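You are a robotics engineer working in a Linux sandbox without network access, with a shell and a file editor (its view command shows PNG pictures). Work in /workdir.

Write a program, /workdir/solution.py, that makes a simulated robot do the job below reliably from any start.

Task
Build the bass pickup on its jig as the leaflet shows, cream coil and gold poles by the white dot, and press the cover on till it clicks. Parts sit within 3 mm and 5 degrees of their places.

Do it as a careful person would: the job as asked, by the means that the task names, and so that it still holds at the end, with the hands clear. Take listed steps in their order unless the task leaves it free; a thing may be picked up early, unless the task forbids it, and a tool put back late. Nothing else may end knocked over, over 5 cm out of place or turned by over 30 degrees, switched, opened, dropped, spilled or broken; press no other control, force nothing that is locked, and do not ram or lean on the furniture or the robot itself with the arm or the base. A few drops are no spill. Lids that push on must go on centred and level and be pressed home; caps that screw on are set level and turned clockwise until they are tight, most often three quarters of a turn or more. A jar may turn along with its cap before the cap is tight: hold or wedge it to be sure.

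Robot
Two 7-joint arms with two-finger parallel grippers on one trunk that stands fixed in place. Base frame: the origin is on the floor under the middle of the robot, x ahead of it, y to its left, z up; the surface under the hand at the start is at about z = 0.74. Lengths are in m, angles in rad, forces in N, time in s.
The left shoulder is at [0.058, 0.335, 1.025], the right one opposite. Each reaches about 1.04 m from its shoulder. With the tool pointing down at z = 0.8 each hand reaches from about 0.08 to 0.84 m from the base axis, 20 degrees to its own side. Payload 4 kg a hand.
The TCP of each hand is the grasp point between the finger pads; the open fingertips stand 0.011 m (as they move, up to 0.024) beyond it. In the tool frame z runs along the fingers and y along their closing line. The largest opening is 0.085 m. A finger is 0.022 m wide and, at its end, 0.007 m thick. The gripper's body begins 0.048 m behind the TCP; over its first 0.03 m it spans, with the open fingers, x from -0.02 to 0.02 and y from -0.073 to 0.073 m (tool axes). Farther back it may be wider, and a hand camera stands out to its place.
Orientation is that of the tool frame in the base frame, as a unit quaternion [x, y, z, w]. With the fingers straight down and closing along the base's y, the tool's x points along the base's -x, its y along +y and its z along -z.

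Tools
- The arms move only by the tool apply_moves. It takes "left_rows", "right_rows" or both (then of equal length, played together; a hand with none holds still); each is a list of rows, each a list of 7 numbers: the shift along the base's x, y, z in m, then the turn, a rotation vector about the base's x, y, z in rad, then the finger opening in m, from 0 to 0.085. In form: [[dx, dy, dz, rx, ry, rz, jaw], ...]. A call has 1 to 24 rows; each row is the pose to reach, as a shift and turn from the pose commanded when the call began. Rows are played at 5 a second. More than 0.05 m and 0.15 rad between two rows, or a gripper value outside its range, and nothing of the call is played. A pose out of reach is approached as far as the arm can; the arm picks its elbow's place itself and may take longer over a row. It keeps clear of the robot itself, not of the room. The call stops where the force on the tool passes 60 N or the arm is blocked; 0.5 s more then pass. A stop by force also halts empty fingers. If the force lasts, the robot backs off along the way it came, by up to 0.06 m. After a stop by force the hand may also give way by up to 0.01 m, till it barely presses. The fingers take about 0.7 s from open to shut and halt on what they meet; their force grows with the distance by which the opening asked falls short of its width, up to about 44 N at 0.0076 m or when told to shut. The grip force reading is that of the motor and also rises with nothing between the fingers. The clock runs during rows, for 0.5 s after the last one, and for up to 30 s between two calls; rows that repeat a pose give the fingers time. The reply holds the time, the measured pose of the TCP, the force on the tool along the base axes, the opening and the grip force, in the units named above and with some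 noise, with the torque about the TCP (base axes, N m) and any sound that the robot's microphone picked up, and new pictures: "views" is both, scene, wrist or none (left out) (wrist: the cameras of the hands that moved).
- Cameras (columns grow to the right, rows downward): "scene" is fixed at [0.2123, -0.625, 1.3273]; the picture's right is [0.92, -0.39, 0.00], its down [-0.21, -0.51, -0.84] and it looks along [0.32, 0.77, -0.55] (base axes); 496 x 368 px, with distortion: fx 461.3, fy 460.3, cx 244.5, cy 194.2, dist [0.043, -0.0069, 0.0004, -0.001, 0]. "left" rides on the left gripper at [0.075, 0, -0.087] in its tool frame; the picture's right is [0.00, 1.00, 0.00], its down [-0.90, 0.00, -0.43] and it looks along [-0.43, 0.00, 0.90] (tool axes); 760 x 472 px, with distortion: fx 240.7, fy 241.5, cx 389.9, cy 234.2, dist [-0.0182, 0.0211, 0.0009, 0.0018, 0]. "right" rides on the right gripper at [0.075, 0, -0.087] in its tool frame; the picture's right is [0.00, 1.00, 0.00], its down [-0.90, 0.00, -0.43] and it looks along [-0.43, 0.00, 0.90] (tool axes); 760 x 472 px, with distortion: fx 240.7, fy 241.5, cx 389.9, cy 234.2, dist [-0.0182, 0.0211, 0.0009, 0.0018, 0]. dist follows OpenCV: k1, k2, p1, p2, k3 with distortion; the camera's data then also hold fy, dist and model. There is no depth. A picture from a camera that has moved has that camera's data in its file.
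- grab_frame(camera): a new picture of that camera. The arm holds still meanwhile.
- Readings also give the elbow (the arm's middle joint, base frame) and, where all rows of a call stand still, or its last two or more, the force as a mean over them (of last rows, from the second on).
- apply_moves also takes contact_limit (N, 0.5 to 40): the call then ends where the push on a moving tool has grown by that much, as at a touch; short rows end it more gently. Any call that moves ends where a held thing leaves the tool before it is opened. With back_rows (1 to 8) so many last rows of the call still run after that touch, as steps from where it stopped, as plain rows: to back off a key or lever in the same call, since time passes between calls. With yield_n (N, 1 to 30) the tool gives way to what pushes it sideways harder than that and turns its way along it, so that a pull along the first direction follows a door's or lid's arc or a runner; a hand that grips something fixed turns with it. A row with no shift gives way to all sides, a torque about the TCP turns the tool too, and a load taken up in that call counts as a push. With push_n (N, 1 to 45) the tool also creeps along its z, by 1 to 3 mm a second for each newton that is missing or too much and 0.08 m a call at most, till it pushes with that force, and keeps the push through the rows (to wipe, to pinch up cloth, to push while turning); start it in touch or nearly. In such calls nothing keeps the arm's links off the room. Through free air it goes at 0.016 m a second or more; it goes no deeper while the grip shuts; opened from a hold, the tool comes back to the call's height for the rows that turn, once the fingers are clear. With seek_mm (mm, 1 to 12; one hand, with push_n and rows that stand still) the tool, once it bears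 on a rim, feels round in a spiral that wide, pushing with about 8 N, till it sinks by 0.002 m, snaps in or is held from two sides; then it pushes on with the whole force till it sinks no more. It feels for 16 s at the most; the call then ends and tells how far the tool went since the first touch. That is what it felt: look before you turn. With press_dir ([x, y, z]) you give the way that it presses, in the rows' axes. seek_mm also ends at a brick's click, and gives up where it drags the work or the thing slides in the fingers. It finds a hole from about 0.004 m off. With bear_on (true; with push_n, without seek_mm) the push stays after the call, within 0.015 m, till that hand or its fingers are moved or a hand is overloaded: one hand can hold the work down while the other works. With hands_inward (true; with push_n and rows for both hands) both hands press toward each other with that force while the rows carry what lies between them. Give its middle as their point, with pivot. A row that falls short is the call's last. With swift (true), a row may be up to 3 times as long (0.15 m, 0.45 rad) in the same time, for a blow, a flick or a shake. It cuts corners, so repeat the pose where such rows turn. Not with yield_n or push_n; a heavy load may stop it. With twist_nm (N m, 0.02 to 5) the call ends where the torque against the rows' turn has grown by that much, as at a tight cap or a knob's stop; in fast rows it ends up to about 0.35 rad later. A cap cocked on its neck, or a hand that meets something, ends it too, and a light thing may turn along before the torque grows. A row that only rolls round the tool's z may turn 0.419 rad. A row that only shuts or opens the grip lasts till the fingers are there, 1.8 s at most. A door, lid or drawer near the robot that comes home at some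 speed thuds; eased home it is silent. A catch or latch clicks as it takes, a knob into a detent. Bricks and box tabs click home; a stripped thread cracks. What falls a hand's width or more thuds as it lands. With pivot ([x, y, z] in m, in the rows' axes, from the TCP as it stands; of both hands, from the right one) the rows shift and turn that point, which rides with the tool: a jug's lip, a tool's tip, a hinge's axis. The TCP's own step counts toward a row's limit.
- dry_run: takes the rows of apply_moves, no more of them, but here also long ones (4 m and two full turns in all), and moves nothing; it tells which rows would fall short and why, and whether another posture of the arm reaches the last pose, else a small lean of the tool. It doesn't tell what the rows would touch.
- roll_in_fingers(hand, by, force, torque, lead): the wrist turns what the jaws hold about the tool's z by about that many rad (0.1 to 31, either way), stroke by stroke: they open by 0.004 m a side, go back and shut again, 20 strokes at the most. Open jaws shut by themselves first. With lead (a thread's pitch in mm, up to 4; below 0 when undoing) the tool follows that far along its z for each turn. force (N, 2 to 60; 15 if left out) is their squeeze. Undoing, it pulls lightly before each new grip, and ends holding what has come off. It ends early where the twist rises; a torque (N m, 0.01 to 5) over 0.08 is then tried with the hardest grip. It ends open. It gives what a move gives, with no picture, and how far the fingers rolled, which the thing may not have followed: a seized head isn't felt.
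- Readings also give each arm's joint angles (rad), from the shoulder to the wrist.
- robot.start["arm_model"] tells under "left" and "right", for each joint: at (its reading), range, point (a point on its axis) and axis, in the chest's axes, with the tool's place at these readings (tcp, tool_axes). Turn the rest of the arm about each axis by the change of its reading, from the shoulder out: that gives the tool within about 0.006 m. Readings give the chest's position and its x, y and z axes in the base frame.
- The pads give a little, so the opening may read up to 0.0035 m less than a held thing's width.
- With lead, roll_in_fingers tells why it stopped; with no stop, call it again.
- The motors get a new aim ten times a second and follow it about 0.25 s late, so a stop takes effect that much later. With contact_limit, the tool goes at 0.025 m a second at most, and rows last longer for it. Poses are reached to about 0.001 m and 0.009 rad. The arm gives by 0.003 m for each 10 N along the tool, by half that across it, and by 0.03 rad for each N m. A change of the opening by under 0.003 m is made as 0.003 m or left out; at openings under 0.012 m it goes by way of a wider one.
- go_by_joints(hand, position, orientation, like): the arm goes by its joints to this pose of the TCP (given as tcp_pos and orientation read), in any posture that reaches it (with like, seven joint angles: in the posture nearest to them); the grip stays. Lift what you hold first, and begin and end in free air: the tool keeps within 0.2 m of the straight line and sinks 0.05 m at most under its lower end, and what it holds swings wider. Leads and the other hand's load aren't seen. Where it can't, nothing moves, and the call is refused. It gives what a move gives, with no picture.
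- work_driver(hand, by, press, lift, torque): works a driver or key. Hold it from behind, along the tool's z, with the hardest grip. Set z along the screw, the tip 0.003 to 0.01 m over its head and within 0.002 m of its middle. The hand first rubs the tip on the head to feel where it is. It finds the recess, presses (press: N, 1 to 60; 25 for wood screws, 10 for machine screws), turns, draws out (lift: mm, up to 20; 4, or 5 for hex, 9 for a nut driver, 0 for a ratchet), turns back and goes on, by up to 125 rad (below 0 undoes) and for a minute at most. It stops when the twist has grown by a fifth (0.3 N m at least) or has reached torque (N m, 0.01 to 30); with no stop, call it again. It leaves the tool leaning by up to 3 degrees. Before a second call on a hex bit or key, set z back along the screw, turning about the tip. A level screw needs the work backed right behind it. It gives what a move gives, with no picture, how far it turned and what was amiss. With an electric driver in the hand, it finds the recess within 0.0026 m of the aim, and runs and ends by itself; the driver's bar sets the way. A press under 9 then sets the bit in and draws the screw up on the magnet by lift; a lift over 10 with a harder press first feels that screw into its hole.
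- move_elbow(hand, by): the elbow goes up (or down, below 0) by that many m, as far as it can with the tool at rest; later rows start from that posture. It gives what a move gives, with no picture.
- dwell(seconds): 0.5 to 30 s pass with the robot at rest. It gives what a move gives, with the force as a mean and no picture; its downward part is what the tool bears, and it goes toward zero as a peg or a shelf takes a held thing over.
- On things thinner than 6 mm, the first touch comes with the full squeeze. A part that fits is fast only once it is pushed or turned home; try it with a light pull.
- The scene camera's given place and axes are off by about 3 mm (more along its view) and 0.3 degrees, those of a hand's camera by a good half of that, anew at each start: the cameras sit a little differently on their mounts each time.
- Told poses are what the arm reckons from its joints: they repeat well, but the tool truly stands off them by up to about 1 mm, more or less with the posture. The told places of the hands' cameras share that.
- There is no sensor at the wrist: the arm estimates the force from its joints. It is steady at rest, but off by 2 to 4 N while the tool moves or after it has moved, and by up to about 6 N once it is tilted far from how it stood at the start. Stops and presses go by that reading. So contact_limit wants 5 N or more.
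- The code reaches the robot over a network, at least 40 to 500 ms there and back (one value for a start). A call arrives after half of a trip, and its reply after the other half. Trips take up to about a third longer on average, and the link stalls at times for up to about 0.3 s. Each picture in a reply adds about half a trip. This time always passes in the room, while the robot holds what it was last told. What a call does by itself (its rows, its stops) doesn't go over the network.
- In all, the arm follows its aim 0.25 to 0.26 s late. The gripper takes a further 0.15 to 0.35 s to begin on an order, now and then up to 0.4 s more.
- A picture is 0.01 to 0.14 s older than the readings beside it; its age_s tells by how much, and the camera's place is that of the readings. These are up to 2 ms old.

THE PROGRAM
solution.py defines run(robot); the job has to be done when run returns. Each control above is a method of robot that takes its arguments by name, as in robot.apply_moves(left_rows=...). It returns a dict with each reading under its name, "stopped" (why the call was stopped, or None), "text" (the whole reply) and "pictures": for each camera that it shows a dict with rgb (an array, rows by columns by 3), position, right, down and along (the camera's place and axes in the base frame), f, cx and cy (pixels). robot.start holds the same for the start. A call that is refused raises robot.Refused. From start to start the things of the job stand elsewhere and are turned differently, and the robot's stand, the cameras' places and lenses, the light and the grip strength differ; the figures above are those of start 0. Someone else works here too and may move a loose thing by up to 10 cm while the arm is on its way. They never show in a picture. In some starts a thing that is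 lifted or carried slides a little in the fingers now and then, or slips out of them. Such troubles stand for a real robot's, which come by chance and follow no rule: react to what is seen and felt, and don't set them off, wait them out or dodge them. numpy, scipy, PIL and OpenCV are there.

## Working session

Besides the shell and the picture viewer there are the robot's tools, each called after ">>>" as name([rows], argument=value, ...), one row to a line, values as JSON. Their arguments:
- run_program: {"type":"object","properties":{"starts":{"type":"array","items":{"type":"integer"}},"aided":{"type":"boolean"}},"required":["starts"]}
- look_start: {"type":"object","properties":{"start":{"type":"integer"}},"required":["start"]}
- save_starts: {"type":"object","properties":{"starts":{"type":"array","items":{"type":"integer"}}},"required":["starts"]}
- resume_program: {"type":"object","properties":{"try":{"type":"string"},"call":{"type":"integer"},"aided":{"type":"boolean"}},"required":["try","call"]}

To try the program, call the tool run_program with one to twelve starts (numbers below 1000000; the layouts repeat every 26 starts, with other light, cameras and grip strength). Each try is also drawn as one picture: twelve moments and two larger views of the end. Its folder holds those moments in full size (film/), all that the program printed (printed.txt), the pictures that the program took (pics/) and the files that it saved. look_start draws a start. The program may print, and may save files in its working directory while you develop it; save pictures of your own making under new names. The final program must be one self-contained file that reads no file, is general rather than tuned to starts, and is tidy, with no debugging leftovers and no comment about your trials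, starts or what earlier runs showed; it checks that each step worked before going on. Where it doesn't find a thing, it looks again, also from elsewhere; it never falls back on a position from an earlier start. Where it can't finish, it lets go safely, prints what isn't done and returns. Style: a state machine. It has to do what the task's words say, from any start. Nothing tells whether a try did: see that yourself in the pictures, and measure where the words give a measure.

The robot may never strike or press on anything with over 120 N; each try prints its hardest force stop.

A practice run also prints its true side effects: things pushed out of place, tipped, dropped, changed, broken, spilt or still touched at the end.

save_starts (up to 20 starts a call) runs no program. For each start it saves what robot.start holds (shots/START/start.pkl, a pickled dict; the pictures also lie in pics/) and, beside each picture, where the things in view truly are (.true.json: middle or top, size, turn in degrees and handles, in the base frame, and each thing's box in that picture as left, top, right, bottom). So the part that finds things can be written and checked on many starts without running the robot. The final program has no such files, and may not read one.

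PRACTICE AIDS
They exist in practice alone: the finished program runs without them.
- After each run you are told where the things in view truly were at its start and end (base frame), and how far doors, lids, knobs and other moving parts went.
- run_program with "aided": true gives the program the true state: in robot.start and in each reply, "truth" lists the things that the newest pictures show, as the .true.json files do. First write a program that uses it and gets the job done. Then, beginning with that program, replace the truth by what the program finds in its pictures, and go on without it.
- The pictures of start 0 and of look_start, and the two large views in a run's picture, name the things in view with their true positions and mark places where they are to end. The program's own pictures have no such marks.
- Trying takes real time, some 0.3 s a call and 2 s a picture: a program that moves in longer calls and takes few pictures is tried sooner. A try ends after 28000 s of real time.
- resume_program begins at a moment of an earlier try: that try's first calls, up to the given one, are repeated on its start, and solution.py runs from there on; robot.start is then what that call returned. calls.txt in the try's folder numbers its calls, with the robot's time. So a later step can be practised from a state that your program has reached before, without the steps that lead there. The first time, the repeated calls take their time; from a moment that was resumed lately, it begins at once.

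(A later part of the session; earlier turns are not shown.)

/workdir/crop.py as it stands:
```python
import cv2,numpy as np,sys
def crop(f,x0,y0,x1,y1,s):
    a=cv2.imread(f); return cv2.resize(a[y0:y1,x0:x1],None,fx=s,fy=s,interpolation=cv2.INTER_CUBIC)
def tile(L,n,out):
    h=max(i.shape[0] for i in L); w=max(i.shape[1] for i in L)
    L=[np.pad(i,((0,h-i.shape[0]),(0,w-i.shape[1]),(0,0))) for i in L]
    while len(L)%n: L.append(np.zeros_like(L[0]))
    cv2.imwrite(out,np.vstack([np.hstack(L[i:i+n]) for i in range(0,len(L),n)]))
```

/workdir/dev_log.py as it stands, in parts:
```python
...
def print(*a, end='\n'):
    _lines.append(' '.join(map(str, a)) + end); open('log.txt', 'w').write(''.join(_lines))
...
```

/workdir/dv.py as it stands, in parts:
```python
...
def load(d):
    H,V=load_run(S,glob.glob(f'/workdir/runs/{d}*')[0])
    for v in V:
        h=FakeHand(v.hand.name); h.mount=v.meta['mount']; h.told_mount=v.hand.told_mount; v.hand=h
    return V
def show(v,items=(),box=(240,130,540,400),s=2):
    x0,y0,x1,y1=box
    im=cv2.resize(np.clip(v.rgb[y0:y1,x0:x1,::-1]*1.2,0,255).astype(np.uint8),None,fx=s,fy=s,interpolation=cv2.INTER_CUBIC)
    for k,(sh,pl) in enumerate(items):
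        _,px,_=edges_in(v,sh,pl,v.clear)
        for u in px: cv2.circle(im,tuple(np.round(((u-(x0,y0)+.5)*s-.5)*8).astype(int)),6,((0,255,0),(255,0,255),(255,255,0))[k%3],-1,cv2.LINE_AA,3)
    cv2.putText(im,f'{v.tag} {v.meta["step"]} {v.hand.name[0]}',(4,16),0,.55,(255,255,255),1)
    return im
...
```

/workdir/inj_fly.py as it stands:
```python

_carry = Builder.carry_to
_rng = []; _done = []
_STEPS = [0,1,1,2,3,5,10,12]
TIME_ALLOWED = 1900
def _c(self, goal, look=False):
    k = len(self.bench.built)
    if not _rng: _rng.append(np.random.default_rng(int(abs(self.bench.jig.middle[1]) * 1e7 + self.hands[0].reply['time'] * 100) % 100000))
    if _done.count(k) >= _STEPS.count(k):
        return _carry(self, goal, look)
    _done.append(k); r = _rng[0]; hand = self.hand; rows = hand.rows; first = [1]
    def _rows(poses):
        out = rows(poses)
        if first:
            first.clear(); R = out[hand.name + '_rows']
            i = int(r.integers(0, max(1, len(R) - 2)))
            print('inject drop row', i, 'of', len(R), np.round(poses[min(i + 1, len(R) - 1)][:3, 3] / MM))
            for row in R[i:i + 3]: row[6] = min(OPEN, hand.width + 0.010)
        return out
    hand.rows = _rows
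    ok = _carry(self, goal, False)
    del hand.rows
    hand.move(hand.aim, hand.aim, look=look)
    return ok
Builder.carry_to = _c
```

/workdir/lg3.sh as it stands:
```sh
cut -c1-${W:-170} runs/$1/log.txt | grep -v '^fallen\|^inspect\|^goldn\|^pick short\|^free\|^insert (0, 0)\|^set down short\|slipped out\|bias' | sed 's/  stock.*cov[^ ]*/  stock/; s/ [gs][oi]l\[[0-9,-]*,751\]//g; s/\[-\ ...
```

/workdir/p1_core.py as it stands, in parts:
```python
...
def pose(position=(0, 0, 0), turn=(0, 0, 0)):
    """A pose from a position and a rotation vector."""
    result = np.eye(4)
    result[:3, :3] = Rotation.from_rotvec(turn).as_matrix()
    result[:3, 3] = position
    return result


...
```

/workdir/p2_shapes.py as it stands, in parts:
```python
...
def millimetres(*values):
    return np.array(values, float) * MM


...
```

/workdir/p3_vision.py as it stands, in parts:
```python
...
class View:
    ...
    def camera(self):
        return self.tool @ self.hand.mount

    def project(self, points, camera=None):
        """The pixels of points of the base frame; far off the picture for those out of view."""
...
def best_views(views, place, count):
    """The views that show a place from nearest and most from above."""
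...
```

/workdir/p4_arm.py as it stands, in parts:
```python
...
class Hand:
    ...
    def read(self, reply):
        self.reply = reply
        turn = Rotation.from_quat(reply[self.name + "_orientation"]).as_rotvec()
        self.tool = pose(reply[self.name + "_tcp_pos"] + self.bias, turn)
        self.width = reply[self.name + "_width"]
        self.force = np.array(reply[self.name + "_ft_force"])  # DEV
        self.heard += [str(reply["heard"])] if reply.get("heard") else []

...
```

>>> run_program(starts=[1043,1044,1047,1050,1053,1061], aided=true)

```text
start 1043: the program ran to its end; ended at 1329 s after 522 calls; force stops 0; side effects: none; picture: runs/032_start1043/film.png
truly, at the start (base frame, m): brass base plate middle [0.532, 0.206, 0.749], turned 38.0 degrees; ferrite bar middle [0.642, 0.272, 0.743], turned -64.0 degrees; cream coil middle [0.704, 0.241, 0.746], turned -75.0 degrees; black coil middle [0.737, 0.134, 0.746], turned 146.0 degrees; gold pole piece middle [0.701, -0.051, 0.751], turned 127.0 degrees; gold pole piece middle [0.734, 0.061, 0.751], turned -92.0 degrees; gold pole piece middle [0.375, -0.05, 0.751], turned 8.0 degrees; gold pole piece middle [0.548, 0.092, 0.751], turned -12.0 degrees; silver pole piece middle [0.462, 0.041, 0.751], turned -179.0 degrees; silver pole piece middle [0.537, -0.194, 0.751], turned -15.0 degrees; silver pole piece middle [0.581, 0.101, 0.751], turned -24.0 degrees; silver pole piece middle [0.709, -0.229, 0.751], turned -50.0 degrees; pickup cover middle [0.754, -0.038, 0.751], turned -89.0 degrees; pole holder middle [0.623, -0.13, 0.747], turned 0.0 degrees; switch tip middle [0.571, -0.499, 0.806], turned -90.0 degrees; knurled nut middle [0.571, -0.499, 0.791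], turned -90.0 degrees
truly, at the end (base frame, m): brass base plate middle [0.638, 0.035, 0.769], turned 90.0 degrees; cream coil middle [0.627, 0.035, 0.774], turned -90.0 degrees; black coil middle [0.649, 0.035, 0.774], turned 90.0 degrees; gold pole piece middle [0.627, 0.063, 0.773], turned 85.0 degrees; gold pole piece middle [0.627, 0.025, 0.773], turned 74.0 degrees; gold pole piece middle [0.627, 0.006, 0.773], turned 15.0 degrees; gold pole piece middle [0.627, 0.044, 0.773], turned 11.0 degrees; silver pole piece middle [0.649, 0.006, 0.773], turned -178.0 degrees; silver pole piece middle [0.649, 0.025, 0.773], turned 4.0 degrees; silver pole piece middle [0.649, 0.063, 0.773], turned -96.0 degrees; silver pole piece middle [0.649, 0.044, 0.773], turned -108.0 degrees; pickup cover middle [0.638, 0.035, 0.773], turned -90.0 degrees; switch tip middle [0.571, -0.499, 0.806], turned -90.0 degrees; knurled nut middle [0.571, -0.499, 0.791], turned -90.0 degrees; black knob middle [0.578, -0.549, 0.805], turned -90.0 degrees; new panel middle [0.579, -0.555, 0.784], turned -82.0 degrees
The pickup is built and its cover has clicked home. | MB 695 | setbacks: 22

start 1044: the program ran to its end; ended at 1323 s after 472 calls; force stops 0; side effects: none; picture: runs/032_start1044/film.png
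truly, at the start (base frame, m): brass base plate middle [0.496, -0.06, 0.749], turned 121.0 degrees; ferrite bar middle [0.481, 0.087, 0.743], turned -112.0 degrees; cream coil middle [0.74, 0.147, 0.746], turned -119.0 degrees; black coil middle [0.804, 0.218, 0.746], turned 96.0 degrees; gold pole piece middle [0.409, -0.125, 0.751], turned -169.0 degrees; gold pole piece middle [0.745, -0.105, 0.751], turned 65.0 degrees; gold pole piece middle [0.72, -0.029, 0.751], turned 139.0 degrees; gold pole piece middle [0.724, 0.012, 0.751], turned 176.0 degrees; silver pole piece middle [0.774, -0.021, 0.751], turned 171.0 degrees; silver pole piece middle [0.627, -0.102, 0.751], turned -23.0 degrees; silver pole piece middle [0.574, 0.101, 0.751], turned 28.0 degrees; silver pole piece middle [0.467, -0.156, 0.751], turned 27.0 degrees; pickup cover middle [0.763, -0.186, 0.751], turned 44.0 degrees; pole holder middle [0.623, -0.18, 0.747], turned 0.0 degrees; switch tip middle [0.571, -0.549, 0.806], turned -90.0 degrees; knurled nut middle [0.571, -0.549, 0.791], turned -90.0 degrees
truly, at the end (base frame, m): brass base plate middle [0.638, -0.015, 0.769], turned 90.0 degrees; cream coil middle [0.627, -0.015, 0.774], turned -90.0 degrees; black coil middle [0.649, -0.015, 0.774], turned 90.0 degrees; gold pole piece middle [0.626, -0.044, 0.773], turned -161.0 degrees; gold pole piece middle [0.627, -0.024, 0.773], turned -28.0 degrees; silver pole piece middle [0.774, -0.021, 0.751], turned 171.0 degrees; silver pole piece middle [0.598, -0.121, 0.745], turned 26.0 degrees; silver pole piece middle [0.649, -0.043, 0.773], turned 18.0 degrees; pickup cover middle [0.763, -0.186, 0.751], turned 44.0 degrees; switch tip middle [0.571, -0.549, 0.806], turned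 -90.0 degrees; knurled nut middle [0.571, -0.549, 0.791], turned -90.0 degrees; new panel middle [0.579, -0.605, 0.784], turned -82.0 degrees; guitar body middle [0.673, -0.518, 0.774], turned -90.0 degrees; pole holder middle [0.623, -0.18, 0.747], turned 0.0 degrees
Stopped (the fingers did not get it). Not done: silver pole, silver pole, cover, pressing  | MB 520 | setbacks: 27

start 1047: the program ran to its end; ended at 1459 s after 440 calls; force stops 0; side effects: none; picture: runs/032_start1047/film.png
truly, at the start (base frame, m): brass base plate middle [0.578, 0.08, 0.749], turned 88.0 degrees; ferrite bar middle [0.697, -0.085, 0.743], turned 3.0 degrees; cream coil middle [0.653, 0.052, 0.746], turned -83.0 degrees; black coil middle [0.714, 0.137, 0.746], turned -97.0 degrees; gold pole piece middle [0.561, -0.388, 0.751], turned 2.0 degrees; gold pole piece middle [0.708, -0.338, 0.751], turned 7.0 degrees; gold pole piece middle [0.445, -0.25, 0.751], turned -37.0 degrees; gold pole piece middle [0.754, -0.314, 0.751], turned 20.0 degrees; silver pole piece middle [0.48, -0.193, 0.751], turned -129.0 degrees; silver pole piece middle [0.714, -0.141, 0.751], turned -61.0 degrees; silver pole piece middle [0.413, -0.22, 0.751], turned 105.0 degrees; silver pole piece middle [0.725, -0.044, 0.751], turned -137.0 degrees; pickup cover middle [0.712, -0.227, 0.751], turned 92.0 degrees; pole holder middle [0.573, -0.28, 0.747], turned 0.0 degrees; switch tip middle [0.521, -0.649, 0.806], turned -90.0 degrees; knurled nut middle [0.521, -0.649, 0.791], turned -90.0 degrees
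truly, at the end (base frame, m): brass base plate middle [0.588, -0.114, 0.769], turned 90.0 degrees; cream coil middle [0.577, -0.114, 0.774], turned -90.0 degrees; black coil middle [0.6, -0.114, 0.774], turned -90.0 degrees; gold pole piece middle [0.578, -0.086, 0.773], turned -68.0 degrees; gold pole piece middle [0.578, -0.124, 0.773], turned 55.0 degrees; gold pole piece middle [0.577, -0.143, 0.773], turned -8.0 degrees; gold pole piece middle [0.577, -0.105, 0.773], turned 39.0 degrees; silver pole piece middle [0.6, -0.124, 0.773], turned -99.0 degrees; silver pole piece middle [0.446, -0.074, 0.745], turned 160.0 degrees; silver pole piece middle [0.6, -0.143, 0.773], turned 118.0 degrees; silver pole piece middle [0.6, -0.104, 0.773], turned -72.0 degrees; pickup cover middle [0.712, -0.227, 0.751], turned 92.0 degrees; pole holder middle [0.573, -0.28, 0.747], turned 0.0 degrees; new panel middle [0.529, -0.705, 0.784], turned -82.0 degrees; guitar body middle [0.623, -0.618, 0.774], turned -90.0 degrees
Stopped (there is no room to set it down). Not done: silver pole, cover, pressing the cove | MB 652 | setbacks: 22

start 1050: the program ran to its end; ended at 966 s after 420 calls; force stops 0; side effects: none; picture: runs/032_start1050/film.png
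truly, at the start (base frame, m): brass base plate middle [0.439, 0.037, 0.749], turned -149.0 degrees; ferrite bar middle [0.729, 0.074, 0.743], turned 97.0 degrees; cream coil middle [0.589, 0.042, 0.746], turned 137.0 degrees; black coil middle [0.678, 0.026, 0.746], turned 89.0 degrees; gold pole piece middle [0.476, -0.138, 0.751], turned -43.0 degrees; gold pole piece middle [0.695, -0.23, 0.751], turned 25.0 degrees; gold pole piece middle [0.474, -0.07, 0.751], turned -171.0 degrees; gold pole piece middle [0.755, -0.029, 0.751], turned 159.0 degrees; silver pole piece middle [0.755, -0.147, 0.751], turned -48.0 degrees; silver pole piece middle [0.605, 0.112, 0.751], turned -157.0 degrees; silver pole piece middle [0.446, -0.13, 0.751], turned 124.0 degrees; silver pole piece middle [0.723, -0.153, 0.751], turned -86.0 degrees; pickup cover middle [0.718, -0.332, 0.751], turned -71.0 degrees; pole holder middle [0.573, -0.28, 0.747], turned 0.0 degrees
truly, at the end (base frame, m): brass base plate middle [0.589, -0.115, 0.769], turned -90.0 degrees; cream coil middle [0.577, -0.114, 0.774], turned 90.0 degrees; black coil middle [0.6, -0.114, 0.774], turned 90.0 degrees; gold pole piece middle [0.577, -0.105, 0.773], turned 27.0 degrees; gold pole piece middle [0.577, -0.124, 0.773], turned 52.0 degrees; gold pole piece middle [0.577, -0.143, 0.773], turned -158.0 degrees; gold pole piece middle [0.577, -0.086, 0.773], turned -128.0 degrees; silver pole piece middle [0.6, -0.086, 0.773], turned -34.0 degrees; silver pole piece middle [0.6, -0.105, 0.773], turned -143.0 degrees; silver pole piece middle [0.6, -0.143, 0.773], turned 131.0 degrees; silver pole piece middle [0.599, -0.124, 0.773], turned -51.0 degrees; pickup cover middle [0.589, -0.115, 0.773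], turned -90.0 degrees; switch tip middle [0.521, -0.65, 0.806], turned -90.0 degrees; knurled nut middle [0.521, -0.65, 0.791], turned -90.0 degrees; black knob middle [0.528, -0.699, 0.805], turned -90.0 degrees; knurled nut middle [0.528, -0.699, 0.791], turned -90.0 degrees
The pickup is built and its cover has clicked home. | MB 536 | setbacks: 15

start 1053: the program ran to its end; ended at 1083 s after 468 calls; force stops 0; side effects: none; picture: runs/032_start1053/film.png
truly, at the start (base frame, m): brass base plate middle [0.454, 0.295, 0.749], turned 37.0 degrees; ferrite bar middle [0.373, 0.047, 0.743], turned 76.0 degrees; cream coil middle [0.686, 0.203, 0.746], turned -111.0 degrees; black coil middle [0.599, 0.316, 0.746], turned 5.0 degrees; gold pole piece middle [0.414, -0.059, 0.751], turned 140.0 degrees; gold pole piece middle [0.523, 0.193, 0.751], turned -13.0 degrees; gold pole piece middle [0.664, 0.057, 0.751], turned -140.0 degrees; gold pole piece middle [0.703, 0.056, 0.751], turned 173.0 degrees; silver pole piece middle [0.644, -0.216, 0.751], turned -46.0 degrees; silver pole piece middle [0.713, 0.126, 0.751], turned 145.0 degrees; silver pole piece middle [0.637, 0.228, 0.751], turned -59.0 degrees; silver pole piece middle [0.8, -0.157, 0.751], turned -69.0 degrees; pickup cover middle [0.687, -0.017, 0.751], turned -62.0 degrees; pole holder middle [0.573, -0.13, 0.747], turned 0.0 degrees
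truly, at the end (base frame, m): brass base plate middle [0.588, 0.036, 0.769], turned 90.0 degrees; cream coil middle [0.577, 0.036, 0.774], turned -90.0 degrees; black coil middle [0.599, 0.036, 0.774], turned 90.0 degrees; gold pole piece middle [0.577, 0.008, 0.773], turned 141.0 degrees; gold pole piece middle [0.577, 0.064, 0.773], turned -115.0 degrees; gold pole piece middle [0.577, 0.045, 0.773], turned 173.0 degrees; silver pole piece middle [0.599, 0.064, 0.773], turned -73.0 degrees; silver pole piece middle [0.599, 0.045, 0.773], turned 11.0 degrees; pickup cover middle [0.588, 0.036, 0.773], turned -90.0 degrees; switch tip middle [0.521, -0.5, 0.806], turned -90.0 degrees; knurled nut middle [0.521, -0.5, 0.791], turned -90.0 degrees; new panel middle [0.529, -0.555, 0.784], turned -82.0 degrees; black knob middle [0.537, -0.608, 0.805], turned -90.0 degrees; knurled nut middle [0.537, -0.608, 0.791], turned -90.0 degrees; guitar body middle [0.622, -0.469, 0.774], turned -90.0 degrees; cracked panel middle [0.578, -0.727, 0.754], turned 0.0 degrees
The pickup is built and its cover has clicked home. | MB 482 | setbacks: 22

start 1061: the program ran to its end; ended at 1268 s after 474 calls; force stops 0; side effects: none; picture: runs/032_start1061/film.png
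truly, at the start (base frame, m): brass base plate middle [0.584, 0.312, 0.749], turned 71.0 degrees; cream coil middle [0.58, 0.205, 0.746], turned 20.0 degrees; black coil middle [0.714, 0.076, 0.746], turned 3.0 degrees; gold pole piece middle [0.509, -0.206, 0.751], turned 161.0 degrees; gold pole piece middle [0.68, -0.168, 0.751], turned 94.0 degrees; gold pole piece middle [0.747, -0.146, 0.751], turned 173.0 degrees; gold pole piece middle [0.47, 0.063, 0.751], turned 150.0 degrees; silver pole piece middle [0.608, 0.152, 0.751], turned -88.0 degrees; silver pole piece middle [0.418, 0.009, 0.751], turned 177.0 degrees; silver pole piece middle [0.693, -0.127, 0.751], turned 50.0 degrees; silver pole piece middle [0.655, 0.142, 0.751], turned 81.0 degrees; pickup cover middle [0.702, -0.018, 0.751], turned 66.0 degrees; pole holder middle [0.573, -0.13, 0.747], turned 0.0 degrees; switch tip middle [0.521, -0.499, 0.806], turned -90.0 degrees
truly, at the end (base frame, m): brass base plate middle [0.544, 0.057, 0.769], turned 37.0 degrees; cream coil middle [0.537, 0.066, 0.774], turned -144.0 degrees; black coil middle [0.551, 0.048, 0.774], turned -143.0 degrees; gold pole piece middle [0.514, 0.049, 0.773], turned -172.0 degrees; gold pole piece middle [0.545, 0.071, 0.773], turned 56.0 degrees; gold pole piece middle [0.529, 0.06, 0.773], turned 28.0 degrees; silver pole piece middle [0.543, 0.042, 0.773], turned -157.0 degrees; silver pole piece middle [0.528, 0.031, 0.773], turned 142.0 degrees; silver pole piece middle [0.574, 0.065, 0.773], turned -9.0 degrees; silver pole piece middle [0.558, 0.054, 0.773], turned 59.0 degrees; pickup cover middle [0.495, 0.086, 0.765], turned 57.0 degrees; switch tip middle [0.521, -0.499, 0.806], turned -90.0 degrees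; knurled nut middle [0.521, -0.499, 0.791], turned -90.0 degrees; new panel middle [0.529, -0.555, 0.784], turned -82.0 degrees; black knob middle [0.537, -0.608, 0.805], turned -90.0 degrees; knurled nut middle [0.537, -0.608, 0.791], turned -90.0 degrees
Stopped (not in sight). Not done: cover, pressing the cover home | MB 611 | setbacks: 30
```

```bash
cd /workdir; bash lg3.sh 032_start1061 | grep -v "^bright\|^block" | sed 's/^  stock.*/  stock/' | cut -c1-170 | tail -75
```

```text
   ! align left False ['stopped in row 10 (left hand): the held thing left the tool; the commanded pose is now the measured one']
seated [ 1.1 -0.6  3.5] [ 0.4 -1.5 -0.4] 0.68
ferrite bar: stands proud
seated [1.8 0.1 1.3] [ 0.4 -2.6 -0.4] 0.8
ferrite bar: stands proud
== [1] v64 t=255.7 ferrite bar [587.  37. 766.] left twist 120 lean [-0.  3.] open 19 fits False cost 14.7 [390.  86. 765.]
inject drop row 6 of 9 [390.  86. 811.]
  stock
== [1] v80 t=288.1 ferrite bar [401.  84. 743.] left twist 124 lean [ 0. -0.] open 26 fits True cost 0.2 
seated [-0.   0.3  0. ] [ 0.7 -0.1 -0.1] 0.91
== [2] v84 t=322.7 cream coil [579. 205. 746.] left twist 215 lean  open 36 fits True cost 0.6 
inject drop row 12 of 18 [576.  70. 812.]
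seated [-0.5  0.1 20.3] [0.8 1.4 0.7] 0.0
cream coil: is not on its seat
  stock
== [2] v103 t=363.7 cream coil [575. 104. 768.] left twist 99 lean [ -1. -19.] open 36 fits False cost 10.0 [381.  98. 768.]
seated [-0.3  0.3 -0. ] [ 0.2 -0.6  0.1] 0.99
== [2] v106 t=405.6 cream coil [382.  94. 746.] left twist 127 lean  open 36 fits True cost 0.2 
seated [ 0.   0.  -0.2] [ 0.4 -0.4 -0.1] 0.98
== [3] v110 t=428.0 black coil [713.  76. 746.] left twist 204 lean  open 36 fits True cost 1.4 
inject drop row 10 of 16 [625.  45. 817.]
seated [-0.1 -1.5 20.1] [-2.9 -0.9 -0. ] 0.0
black coil: is not on its seat
  stock
== [3] v129 t=467.0 black coil [689.  68. 746.] left twist 109 lean  open 36 fits True cost 0.9 
seated [0.4 0.3 0.2] [ 0.9 -0.1 -0.2] 0.87
== [4] v133 t=499.2 gold pole [ 508. -206.  751.] right twist 121 lean  open 24 fits True cost 0.3 
== [5] v137 t=523.9 gold pole [469.  63. 751.] left twist 124 lean  open 24 fits True cost 0.3 
inject drop row 3 of 7 [549.  35. 818.]
gold pole: is not on its seat
  stock
== [5] v156 t=565.0 gold pole [541.  39. 771.] left twist 197 lean  open 24 fits False cost 9.4 [470.  22. 773.]
== [5] v159 t=623.7 gold pole [471.  22. 751.] left twist 128 lean  open 24 fits True cost 0.4 
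== [6] v163 t=643.4 gold pole [ 680. -168.  751.] right twist 120 lean  open 24 fits True cost 0.6 
== [7] v167 t=668.6 gold pole [ 747. -146.  751.] right twist 120 lean  open 24 fits True cost 2.5 
== [8] v171 t=691.4 silver pole [417.   8. 751.] left twist 118 lean [ 0. -0.] open 24 fits True cost 0.4 
== [9] v175 t=718.0 silver pole [608. 151. 751.] left twist 124 lean  open 24 fits True cost 0.5 
== [10] v179 t=737.9 silver pole [655. 141. 751.] left twist 123 lean [ 0. -0.] open 24 fits True cost 0.5 
inject drop row 3 of 7 [612.  69. 820.]
silver pole: is not on its seat
  stock
== [10] v198 t=773.8 silver pole [631. 100. 771.] left twist 112 lean [ 0. -0.] open 24 fits False cost 9.3 [447.  18. 773.]
== [10] v201 t=829.8 silver pole [447.  18. 751.] left twist 115 lean  open 24 fits True cost 0.4 
== [11] v205 t=848.8 silver pole [ 692. -126.  751.] right twist 123 lean  open 24 fits True cost 0.9 
== [12] v209 t=875.4 cover [704. -19. 750.] right twist 142 lean  open 64 fits True cost 3.1 
inject drop row 1 of 8 [677. -15. 819.]
seated [ 0.2  0.1 -0.3] [-0.1  0.2  0.2] 0.0
cover: is not on its seat
  stock
== [12] v228 t=911.6 cover [707. -28. 750.] right twist 128 lean  open 64 fits True cost 3.1 
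cover: has shifted in the fingers
   ! set_down right False ['stopped in row 5 (right hand): the held thing left the tool; the commanded pose is now the measured one']
  stock
cover: not in sight
  stock
cover: not in sight
  stock
cover: not in sight
  stock
cover: not in sight
  stock
cover: not in sight
  stock
cover: not in sight
  stock
cover: cannot be got at
  stock
cover: not in sight
  stock
cover: not in sight
  stock
cover: not in sight
  stock
cover: not in sight
Stopped (not in sight). Not done: cover, pressing the cover home
```

View /workdir/runs/032_start1061/film.png

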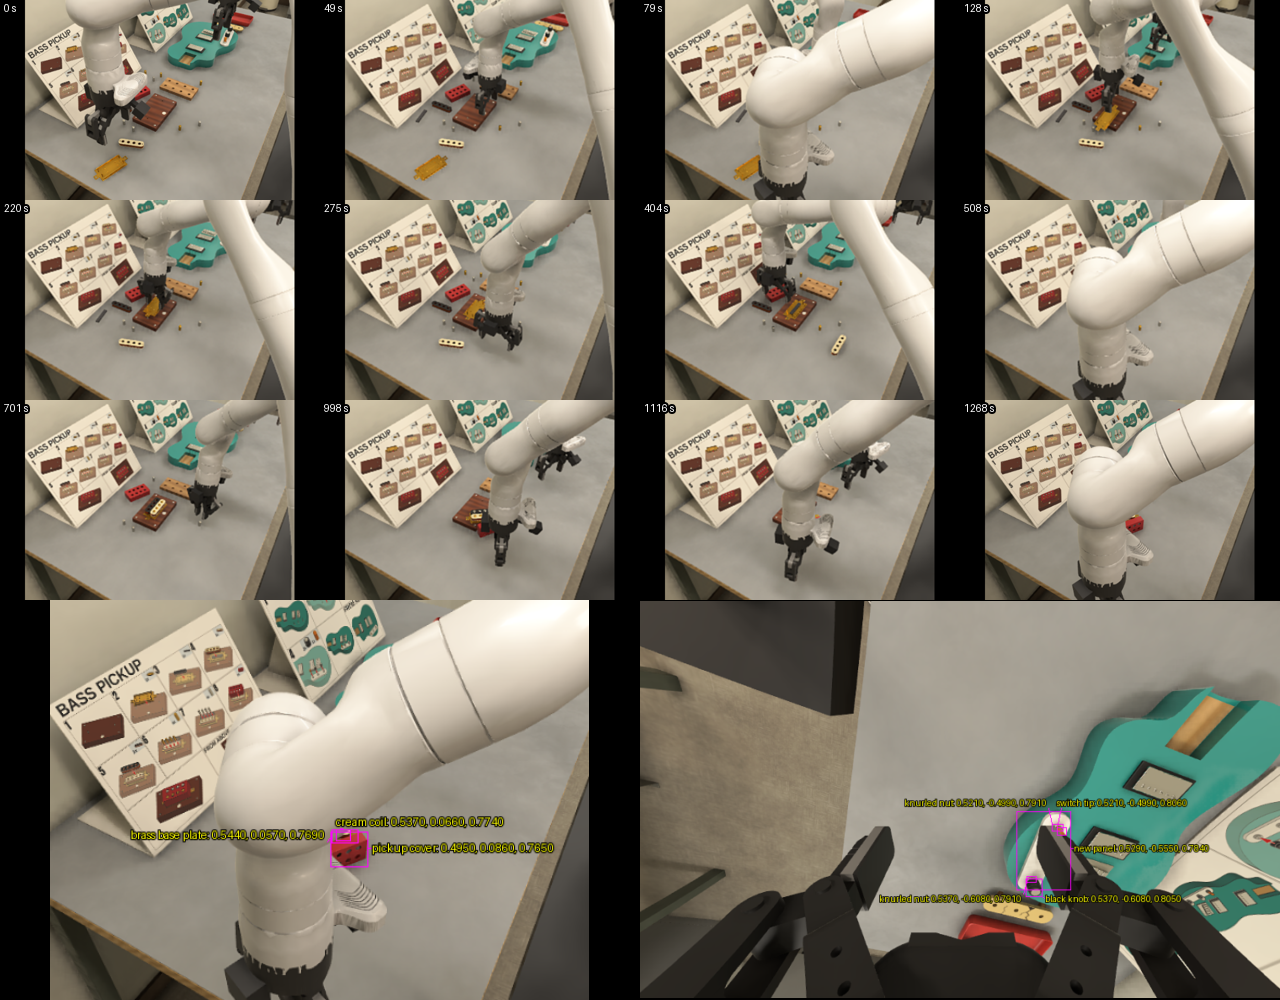

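```bash
cd /workdir && grep -n -A8 "v228" runs/032_start1061/log.txt | cut -c1-200; cat t17.py; python - <<'E'
import pickle,numpy as np
M=pickle.load(open('runs/032_start1061/moves.pkl','rb'))
for i,m in enumerate(M):
    if 905<m['time']<960: print(i,m['tag'],m['hand'][0],m['ok'],m['time'],np.round(m['goal'][:3,3]*1e3,1),np.round(m['tool'][:3,3]*1e3,1),m['force'],m['width'],(m['stopped'] or '')[:50])
E
python dv.py 032_start1061 228,229,230,231 1.5 "(240,90,540,390)"
```

```text
173:== [12] v228 t=911.6 cover [707. -28. 750.] right twist 128 lean [0. 0.] open 64 fits True cost 3.1 
174-inspect [ 0.1 -0.   0. ] 0.96
175-pick short 0.7 width 0.05
176-free [ 0.6  0.2 -6.9] -0.5 0.9 held [ 0.6  0.2 -6.9] [ 0.2 -0.5  0.3] 0.9
177-cover: has shifted in the fingers
178-   ! set_down right False ['stopped in row 5 (right hand): the held thing left the tool; the commanded pose is now the measured one']
179-set down short inf
180-cover: slipped out of the fingers
181-  stock pol[573,-130,747]
import pickle,sys,glob,numpy as np
np.set_printoptions(suppress=True,linewidth=200,precision=1)
M=pickle.load(open(glob.glob(f'runs/{sys.argv[1]}')[0]+'/moves.pkl','rb'))
for m in M:
    if m['tag'] in ('inspect','pick','align','insert') and int(sys.argv[2])<=m['step']<=int(sys.argv[3]):
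        e=(m['tool']-m['goal'])[:3,3]*1e3; d=(m['goal']-m['before'])[:3,3]*1e3
        print(m['step'],m['tag'][:5],m['hand'][0],'move',d.round(0),'err',e.round(1),'F',m['force'],(m['stopped'] or '')[:90])
414 survey l True 906.0 [720.  300.  874.8] [720.2 300.2 875. ] [0.6 0.4 0. ] 0.0853 
415 survey r True 906.0 [ 720.  -100.   874.8] [ 720.5 -100.6  874.6] [1.  0.5 0.1] 0.0853 
416 survey l True 908.1 [720.  100.  874.8] [719.8  99.5 874.8] [ 1.2  0.6 -1. ] 0.0853 
417 survey r True 908.1 [ 720.  -300.   874.8] [ 720.  -300.   875.3] [0.4 1.3 1.4] 0.0853 
418 survey l True 909.9 [560.  100.  874.8] [559.5 100.2 875. ] [ 2.  -0.1  0.6] 0.0853 
419 survey r True 909.9 [ 560.  -300.   874.8] [ 559.5 -300.2  875. ] [1.4 0.4 1. ] 0.0853 
420 survey l True 911.6 [420.  100.  874.8] [420.2 100.  874.6] [0.5 0.4 0. ] 0.0853 
421 survey r True 911.6 [ 420.  -300.   874.8] [ 419.3 -299.7  874.9] [0.7 0.3 0. ] 0.0853 
422 inspect l True 918.5 [360.  450.  959.8] [359.8 450.8 959.8] [ 0.4 -1.1 -0.9] 0.0853 
423 inspect r True 923.3 [707.4 -27.6 808.8] [707.4 -27.3 808. ] [ 1.9 -0.1  0.9] 0.0645 
424 pick r True 925.0 [707.5 -27.6 798.8] [707.7 -27.7 798.1] [ 0.1  1.4 -0.1] 0.0645 
425 pick r True 928.4 [707.5 -27.6 768.8] [707.4 -27.1 769.5] [ 0.9  0.  -0.1] 0.0645 
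426 pick r True 929.6 [707.5 -27.6 768.8] [707.3 -27.1 769.7] [ 0.8  0.6 -0.7] 0.05 
427 align r True 932.0 [586.9  35.7 820.2] [586.6  36.2 821.7] [0.1 0.2 3.6] 0.05 
428 set_down r False 933.7 [445.9  18.4 791.7] [503.3  24.6 819.6] [ 1.4  0.7 -0.6] 0.0456 stopped in row 5 (right hand): the held thing left
429 recover r True 934.5 [503.3  24.6 834.8] [503.   24.2 834.8] [ 0.9  1.1 -0.4] 0.0456 
430 recover r True 935.7 [448.3 -10.4 834.8] [448.5 -11.  834.7] [ 0.4  0.2 -0.3] 0.0853 
431 recover r True 937.1 [558.3 -50.4 834.8] [558.7 -50.5 834.4] [1.8 1.  0.8] 0.0853 
432 recover r True 938.6 [468.3 -70.4 834.8] [467.8 -70.  835.2] [1.3 1.6 0.6] 0.0853 
433 survey r True 939.5 [468.2 -70.3 874.8] [468.1 -70.1 874.6] [1.2 0.7 0.5] 0.0853 
434 survey l True 942.5 [420.  300.  874.8] [420.2 299.8 874.2] [ 0.5  0.2 -0.1] 0.0853 
435 survey r True 942.5 [ 420.  -100.   874.8] [420.3 -99.9 875.2] [ 0.4  1.4 -0.4] 0.0853 
436 survey l True 944.3 [560.  300.  874.8] [560.1 299.5 875.2] [0.7 0.8 0.1] 0.0853 
437 survey r True 944.3 [ 560.  -100.   874.8] [559.8 -99.9 874.4] [ 0.8 -0.3  0.1] 0.0853 
438 survey l True 946.2 [720.  300.  874.8] [719.7 300.2 874.8] [-0.5 -0.3 -0.8] 0.0853 
439 survey r True 946.2 [ 720.  -100.   874.8] [ 720.9 -100.8  874.4] [ 0.1 -0.3  0.2] 0.0853 
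440 survey l True 948.3 [720.  100.  874.8] [720.1  99.5 874.8] [ 1.6 -0.4 -0.5] 0.0853 
441 survey r True 948.3 [ 720.  -300.   874.8] [ 720.3 -299.7  875. ] [ 1.2  0.8 -0.4] 0.0853 
442 survey l True 950.2 [560.  100.  874.8] [559.8 100.  874.7] [ 1.2 -0.6  0.2] 0.0853 
443 survey r True 950.2 [ 560.  -300.   874.8] [ 558.9 -299.9  875.1] [ 2.1 -0.3  0. ] 0.0853 
444 survey l True 952.0 [420.  100.  874.8] [420.2  99.9 874.6] [ 1.1 -0.1  0.1] 0.0853 
445 survey r True 952.0 [ 420.  -300.   874.8] [ 419.7 -299.8  874.5] [ 1.5  0.  -0.1] 0.0853 
```

View /workdir/v/a.png

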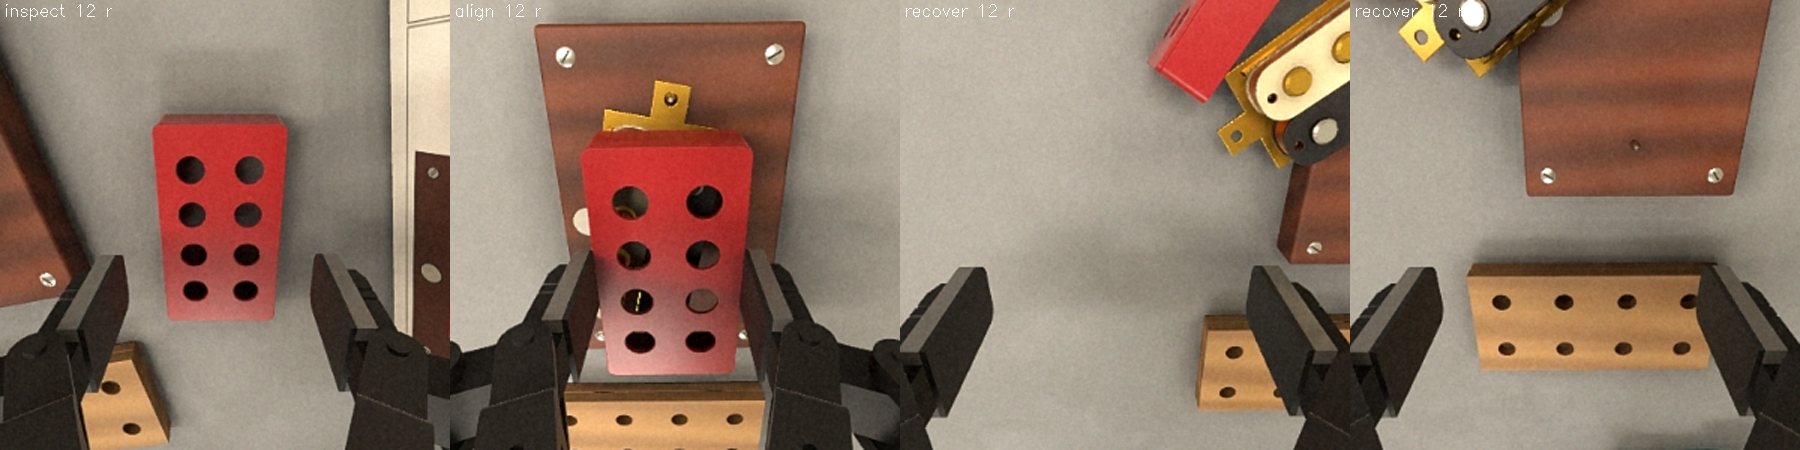

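```bash
cd /workdir && for d in runs/0{14,16,17,18,19,20,21,22,25,26,27,28,31,32}_*; do grep -H "^free" $d/log.txt 2>/dev/null; done | python -c "
import sys,re
for l in sys.stdin:
    m=re.search(r'held \[([^\]]*)\] \[([^\]]*)\]',l)
    if not m: continue
    p=list(map(float,m[1].split())); r=list(map(float,m[2].split()))
    if abs(p[2])>1.2 or abs(r[1])>2: print(l.strip()[5:140])
"; echo; bash lg3.sh 032_start1047 | grep -v "^bright\|^block" | sed 's/^  stock.*cov[^ ]*/  stock/' | cut -c1-190 | tail -22; tail -8 runs/032_start1047/log.txt | cut -c1-150
```

```text
014_start17/log.txt:free [-0.1  0.  -2. ] 0.9 held [-0.1  0.  -2. ] [-0.   0.   0.1] 0.9
019_start16/log.txt:free [-1.4 -0.8  4.7] 3.0 0.76 held [-1.4 -0.8  4.7] [0.7 3.  0.2] 0.76
020_start16/log.txt:free [-0.1  0.1  6. ] -10.3 0.86 held [-0.1  0.1  6. ] [ -0.  -10.3   0.2] 0.86
026_start1016/log.txt:free [ 0.1  0.4 -2.6] 0.3 0.87 held [ 0.1  0.4 -2.6] [-0.2  0.3  0.1] 0.87
032_start1047/log.txt:free [-1.1 -0.1 -3.6] 0.6 0.85 held [-1.1 -0.1 -3.6] [0.1 0.6 0.1] 0.85
032_start1061/log.txt:free [ 0.6  0.2 -6.9] -0.5 0.9 held [ 0.6  0.2 -6.9] [ 0.2 -0.5  0.3] 0.9

  stock
silver pole: not in sight
  stock
silver pole: not in sight
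  stock
silver pole: not in sight
  stock
silver pole: not in sight
  stock
silver pole: not in sight
  stock
silver pole: not in sight
  stock sil[686,-134,745]/90
== [11] v313 t=1370.4 silver pole [ 686. -134.  745.] right twist 160 lean  open 24 fits False cost 20.6 [448. -57. 765.]
== [11] v314 t=1414.6 silver pole [448. -57. 745.] left twist 127 lean [ 14. -53.] open 24 fits False cost 9.0 [401. -85. 768.]
   ! set_down left False ["left hand out of reach, approached as far as the arm can: row 18 (row 18: the arm would meet the robot's body; short by 0.004 m and 0.14 rad)"]
   ! set_down left False ["left hand out of reach, approached as far as the arm can: row 2 (row 2: the arm would meet the robot's body; short by 0.006 m and 0.105 rad)"]
   ! set_down left False ["left hand out of reach, approached as far as the arm can: row 2 (row 2: the arm would meet the robot's body; short by 0.006 m and 0.087 rad)"]
   ! set_down left False ["left hand out of reach, approached as far as the arm can: row 1 (row 1: the arm would meet the robot's body; short by 0.01 m and 0.0 rad)"]
   ! set_down left False ["left hand out of reach, approached as far as the arm can: row 1 (row 1: the arm would meet the robot's body; short by 0.032 m and 0.0 rad)"]
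   ! set_down left False ["left hand out of reach, approached as far as the arm can: row 1 (row 1: the arm would meet the robot's body; short by 0.027 m and 0.0 rad)"]
Stopped (there is no room to set it down). Not done: silver pole, cover, pressing the cover home
   ! set_down left False ["left hand out of reach, approached as far as the arm can: row 2 (row 2: the arm would meet the robot's body; short by 0.006
set down short inf
   ! set_down left False ["left hand out of reach, approached as far as the arm can: row 2 (row 2: the arm would meet the robot's body; short by 0.006
set down short inf
   ! set_down left False ["left hand out of reach, approached as far as the arm can: row 1 (row 1: the arm would meet the robot's body; short by 0.01 
   ! set_down left False ["left hand out of reach, approached as far as the arm can: row 1 (row 1: the arm would meet the robot's body; short by 0.032
   ! set_down left False ["left hand out of reach, approached as far as the arm can: row 1 (row 1: the arm would meet the robot's body; short by 0.027
Stopped (there is no room to set it down). Not done: silver pole, cover, pressing the cover home
```

```bash
cd /workdir && awk '/== \[10\]/{f=1} f' runs/032_start1044/log.txt | grep -v "^bright\|^block\|^goldn" | sed 's/^  stock.*cov[^ ]*/  stock/' | cut -c1-170 | head -60
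```

```text
== [10] v189 t=817.1 silver pole [ 627. -102.  752.] right twist 112 lean [-0. -0.] open 24 fits True cost 6.7 
inspect [ 0.2 -0.2 -0. ] 0.54
pick short 0.1 width 0.0092
inject drop row 1 of 7 [633. -83. 828.]
silver pole: slipped out of the fingers
silver pole: is not on its seat
  stock sil[774,-21,752] sil[747,-183,773]
== [10] v208 t=856.7 silver pole [ 747. -183.  773.] right twist 117 lean [-0. -0.] open 24 fits True cost 2.4 
inspect [1.4 0.7 0. ] 0.28
silver pole: not where it was
  stock sil[774,-21,752] sil[633,-14,792]
== [10] v221 t=910.6 silver pole [633. -14. 792.] right twist 119 lean [-0.  0.] open 24 fits False cost 9.3 [498.  -7. 774.]
inspect [-5.2  0.3  0. ] 0.59
silver pole: is of the other metal
== [10] v222 t=948.9 gold pole [628. -14. 792.] right twist 119 lean [0. 0.] open 24 fits False cost 9.3 [498.  -7. 774.]
inspect [-1.   0.6 -0. ] 0.6
pick short -0.4 width 0.0029
silver pole: the fingers did not get it
silver pole: is not on its seat
  stock sil[774,-21,752] sil[747,-184,773]
== [10] v241 t=984.3 silver pole [ 747. -184.  773.] right twist 117 lean [ 0. -0.] open 24 fits True cost 2.3 
inspect [1.2 0.5 0. ] 0.28
pick short -0.2 width 0.0024
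silver pole: the fingers did not get it
  stock sil[774,-21,752] sil[633,-14,792]
== [10] v257 t=1050.4 silver pole [633. -14. 792.] right twist 149 lean [-0.  0.] open 24 fits False cost 9.4 [498.  -7. 774.]
inspect [-0.6 -1.1  0. ] 0.68
silver pole: is of the other metal
== [10] v258 t=1089.3 gold pole [632. -15. 792.] right twist 149 lean [-0.  0.] open 24 fits False cost 9.4 [498.  -7. 774.]
inspect [-0.2 -0.   0. ] 0.68
pick short -0.0 width 0.0015
silver pole: the fingers did not get it
silver pole: is not on its seat
  stock sil[774,-21,752] sil[747,-184,773]
== [10] v277 t=1127.6 silver pole [ 747. -184.  773.] right twist 147 lean [-0. -0.] open 24 fits True cost 2.5 
inspect [-4.4 -4.8  0. ] 0.59
pick short 0.5 width 0.0015
silver pole: the fingers did not get it
  stock sil[774,-21,752] sil[634,-14,792]
== [10] v293 t=1197.3 silver pole [634. -14. 792.] left twist 121 lean [-0.  0.] open 24 fits False cost 9.6 [498.  -7. 774.]
inspect [-4.6 -1.3 -0. ] 0.46
silver pole: is of the other metal
== [10] v294 t=1235.2 gold pole [629. -15. 792.] left twist 122 lean [0. 0.] open 24 fits False cost 9.5 [498.  -7. 774.]
inspect [-2.2 -0.6  0. ] 0.52
pick short -0.0 width 0.002
silver pole: the fingers did not get it
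silver pole: is not on its seat
  stock sil[774,-21,752] sil[747,-183,773]
== [10] v313 t=1272.1 silver pole [ 747. -183.  773.] right twist 161 lean [7. 4.] open 24 fits False cost 10.3 [498. -10. 773.]
inspect [ 0.6 -0.9  0. ] 0.21
pick short -0.1 width 0.002
silver pole: the fingers did not get it
Stopped (the fingers did not get it). Not done: silver pole, silver pole, cover, pressing the cover home
```

```bash
cd /workdir && cat t25.py; cat > t33.py <<'E'
# crop round a base-frame point in the best views: RUN a b x y z
import sys
args=sys.argv[1:]; sys.argv=sys.argv[:1]
exec(open('dv.py').read().split("if __name__")[0])
V=load(args[0])[int(args[1]):int(args[2])]
p=millimetres(*map(float,args[3:6]))
B=best_views(V,pose(p),10); ims=[]
for v in B:
    u=v.project(p).astype(int); x0,y0=np.clip(u[0]-40,0,680),np.clip(u[1]-40,0,392)
    ims.append(show(v,box=(x0,y0,x0+80,y0+80),s=3))
print(len(B),[np.round((v.camera[:3,3]-p)*1e3).tolist() for v in B])
tile(ims,5,'/workdir/v/'+(args[6] if len(args)>6 else 'a')+'.png')
E
python t33.py 032_start1044 190 208 598 -121 745 a; grep -n "inject\|^== " runs/032_start1047/log.txt | tail -7 | cut -c1-140;  python t33.py 032_start1047 200 313 686 -134 745 b; python -c "
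import cv2,numpy as np
a,b=cv2.imread('v/a.png'),cv2.imread('v/b.png'); w=max(a.shape[1],b.shape[1]); f=lambda i:np.pad(i,((0,4),(0,w-i.shape[1]),(0,0))); cv2.imwrite('v/a.png',np.vstack([f(a),f(b)]))"
```

```text
from dv import *
# stock at each survey of a run, against the truth
d=sys.argv[1]; V=load(d); last={w.hand.name:w.hand for w in V}
for v in V: v.hand=last[v.hand.name]
ends=[i for i in range(len(V)) if V[i].tag=='survey' and (i+1==len(V) or V[i+1].tag!='survey')] if len(sys.argv)<3 else eval('['+sys.argv[2]+']')
b=Bench()
for e in ends:
    m=V[e].meta; s=e-11
    while V[s-1].tag in('recover','check') and e-s<15: s-=1
    b.floor=m['floor']; b.jig=Thing(JIG,m['jig'][1]); b.built=[Thing(SH[a],p) for a,p in m['built']]
    if not b.foreign.any(): b.loose=[Thing(SH[a],p) for a,p in m['loose']]; b.find_bounds(V[:12])
    t=time.time(); b.take_stock(V[s:e+1],[x.shape for x in STEPS[len(b.built):]])
    T={}
    for v in V[s:e+1]:
        for x in v.meta['truth'] or []: T[(x['name'],tuple(np.round(x.get('centre',(0,0,0)),2)))]=x
    bad=[]
    for th in b.loose:
        key={"base plate":"plate"}.get(th.shape.name,th.shape.name).replace(" on its edge","")
        err=min([np.linalg.norm(x['centre']-th.middle) for x in T.values() if key in x['name'] and 'centre' in x] or [9])
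        if (err>2*MM and T) or th.shape in LAID_FLAT or tilt_of(th.place)>.02: bad.append(f'{th.shape.name}{np.round(th.middle*1e3)}/{tilt_of(th.place)/DEG:.0f} e{err*1e3:.1f}')
    print(e,len(b.loose),14-len(b.built)-len(b.loose),bad,round(time.time()-t))
8 [[6.0, 85.0, 179.0], [-110.0, 41.0, 219.0], [-14.0, 146.0, 178.0], [-14.0, 147.0, 179.0], [-110.0, -158.0, 218.0], [-114.0, 201.0, 220.0], [-249.0, 41.0, 219.0], [-253.0, 201.0, 221.0]]
133:== [8] v174 t=829.3 silver pole [ 413. -220.  751.] right twist 123 lean [0. 0.] open 24 fits True cost 0.2 
139:== [9] v178 t=854.9 silver pole [ 480. -193.  751.] right twist 123 lean [0. 0.] open 24 fits True cost 0.3 
145:== [10] v182 t=879.8 silver pole [ 714. -141.  751.] right twist 121 lean [-0.  0.] open 24 fits True cost 0.9 
149:inject drop row 5 of 8 [ 600. -104.  827.]
154:== [10] v201 t=926.1 silver pole [724. -44. 751.] right twist 173 lean [-0.  0.] open 24 fits True cost 5.9 
177:== [11] v313 t=1370.4 silver pole [ 686. -134.  745.] right twist 160 lean [-0. -0.] open 24 fits False cost 20.6 [448. -57. 765.]
182:== [11] v314 t=1414.6 silver pole [448. -57. 745.] left twist 127 lean [ 14. -53.] open 24 fits False cost 9.0 [401. -85. 768.]
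10 [[-43.0, 19.0, 175.0], [-54.0, 53.0, 200.0], [-54.0, 53.0, 200.0], [-53.0, 53.0, 201.0], [-79.0, -4.0, 201.0], [-80.0, -5.0, 201.0], [-79.0, -4.0, 202.0], [-86.0, 99.0, 162.0], [-107.0, -59.0, 200.0], [-107.0, -59.0, 201.0]]
```

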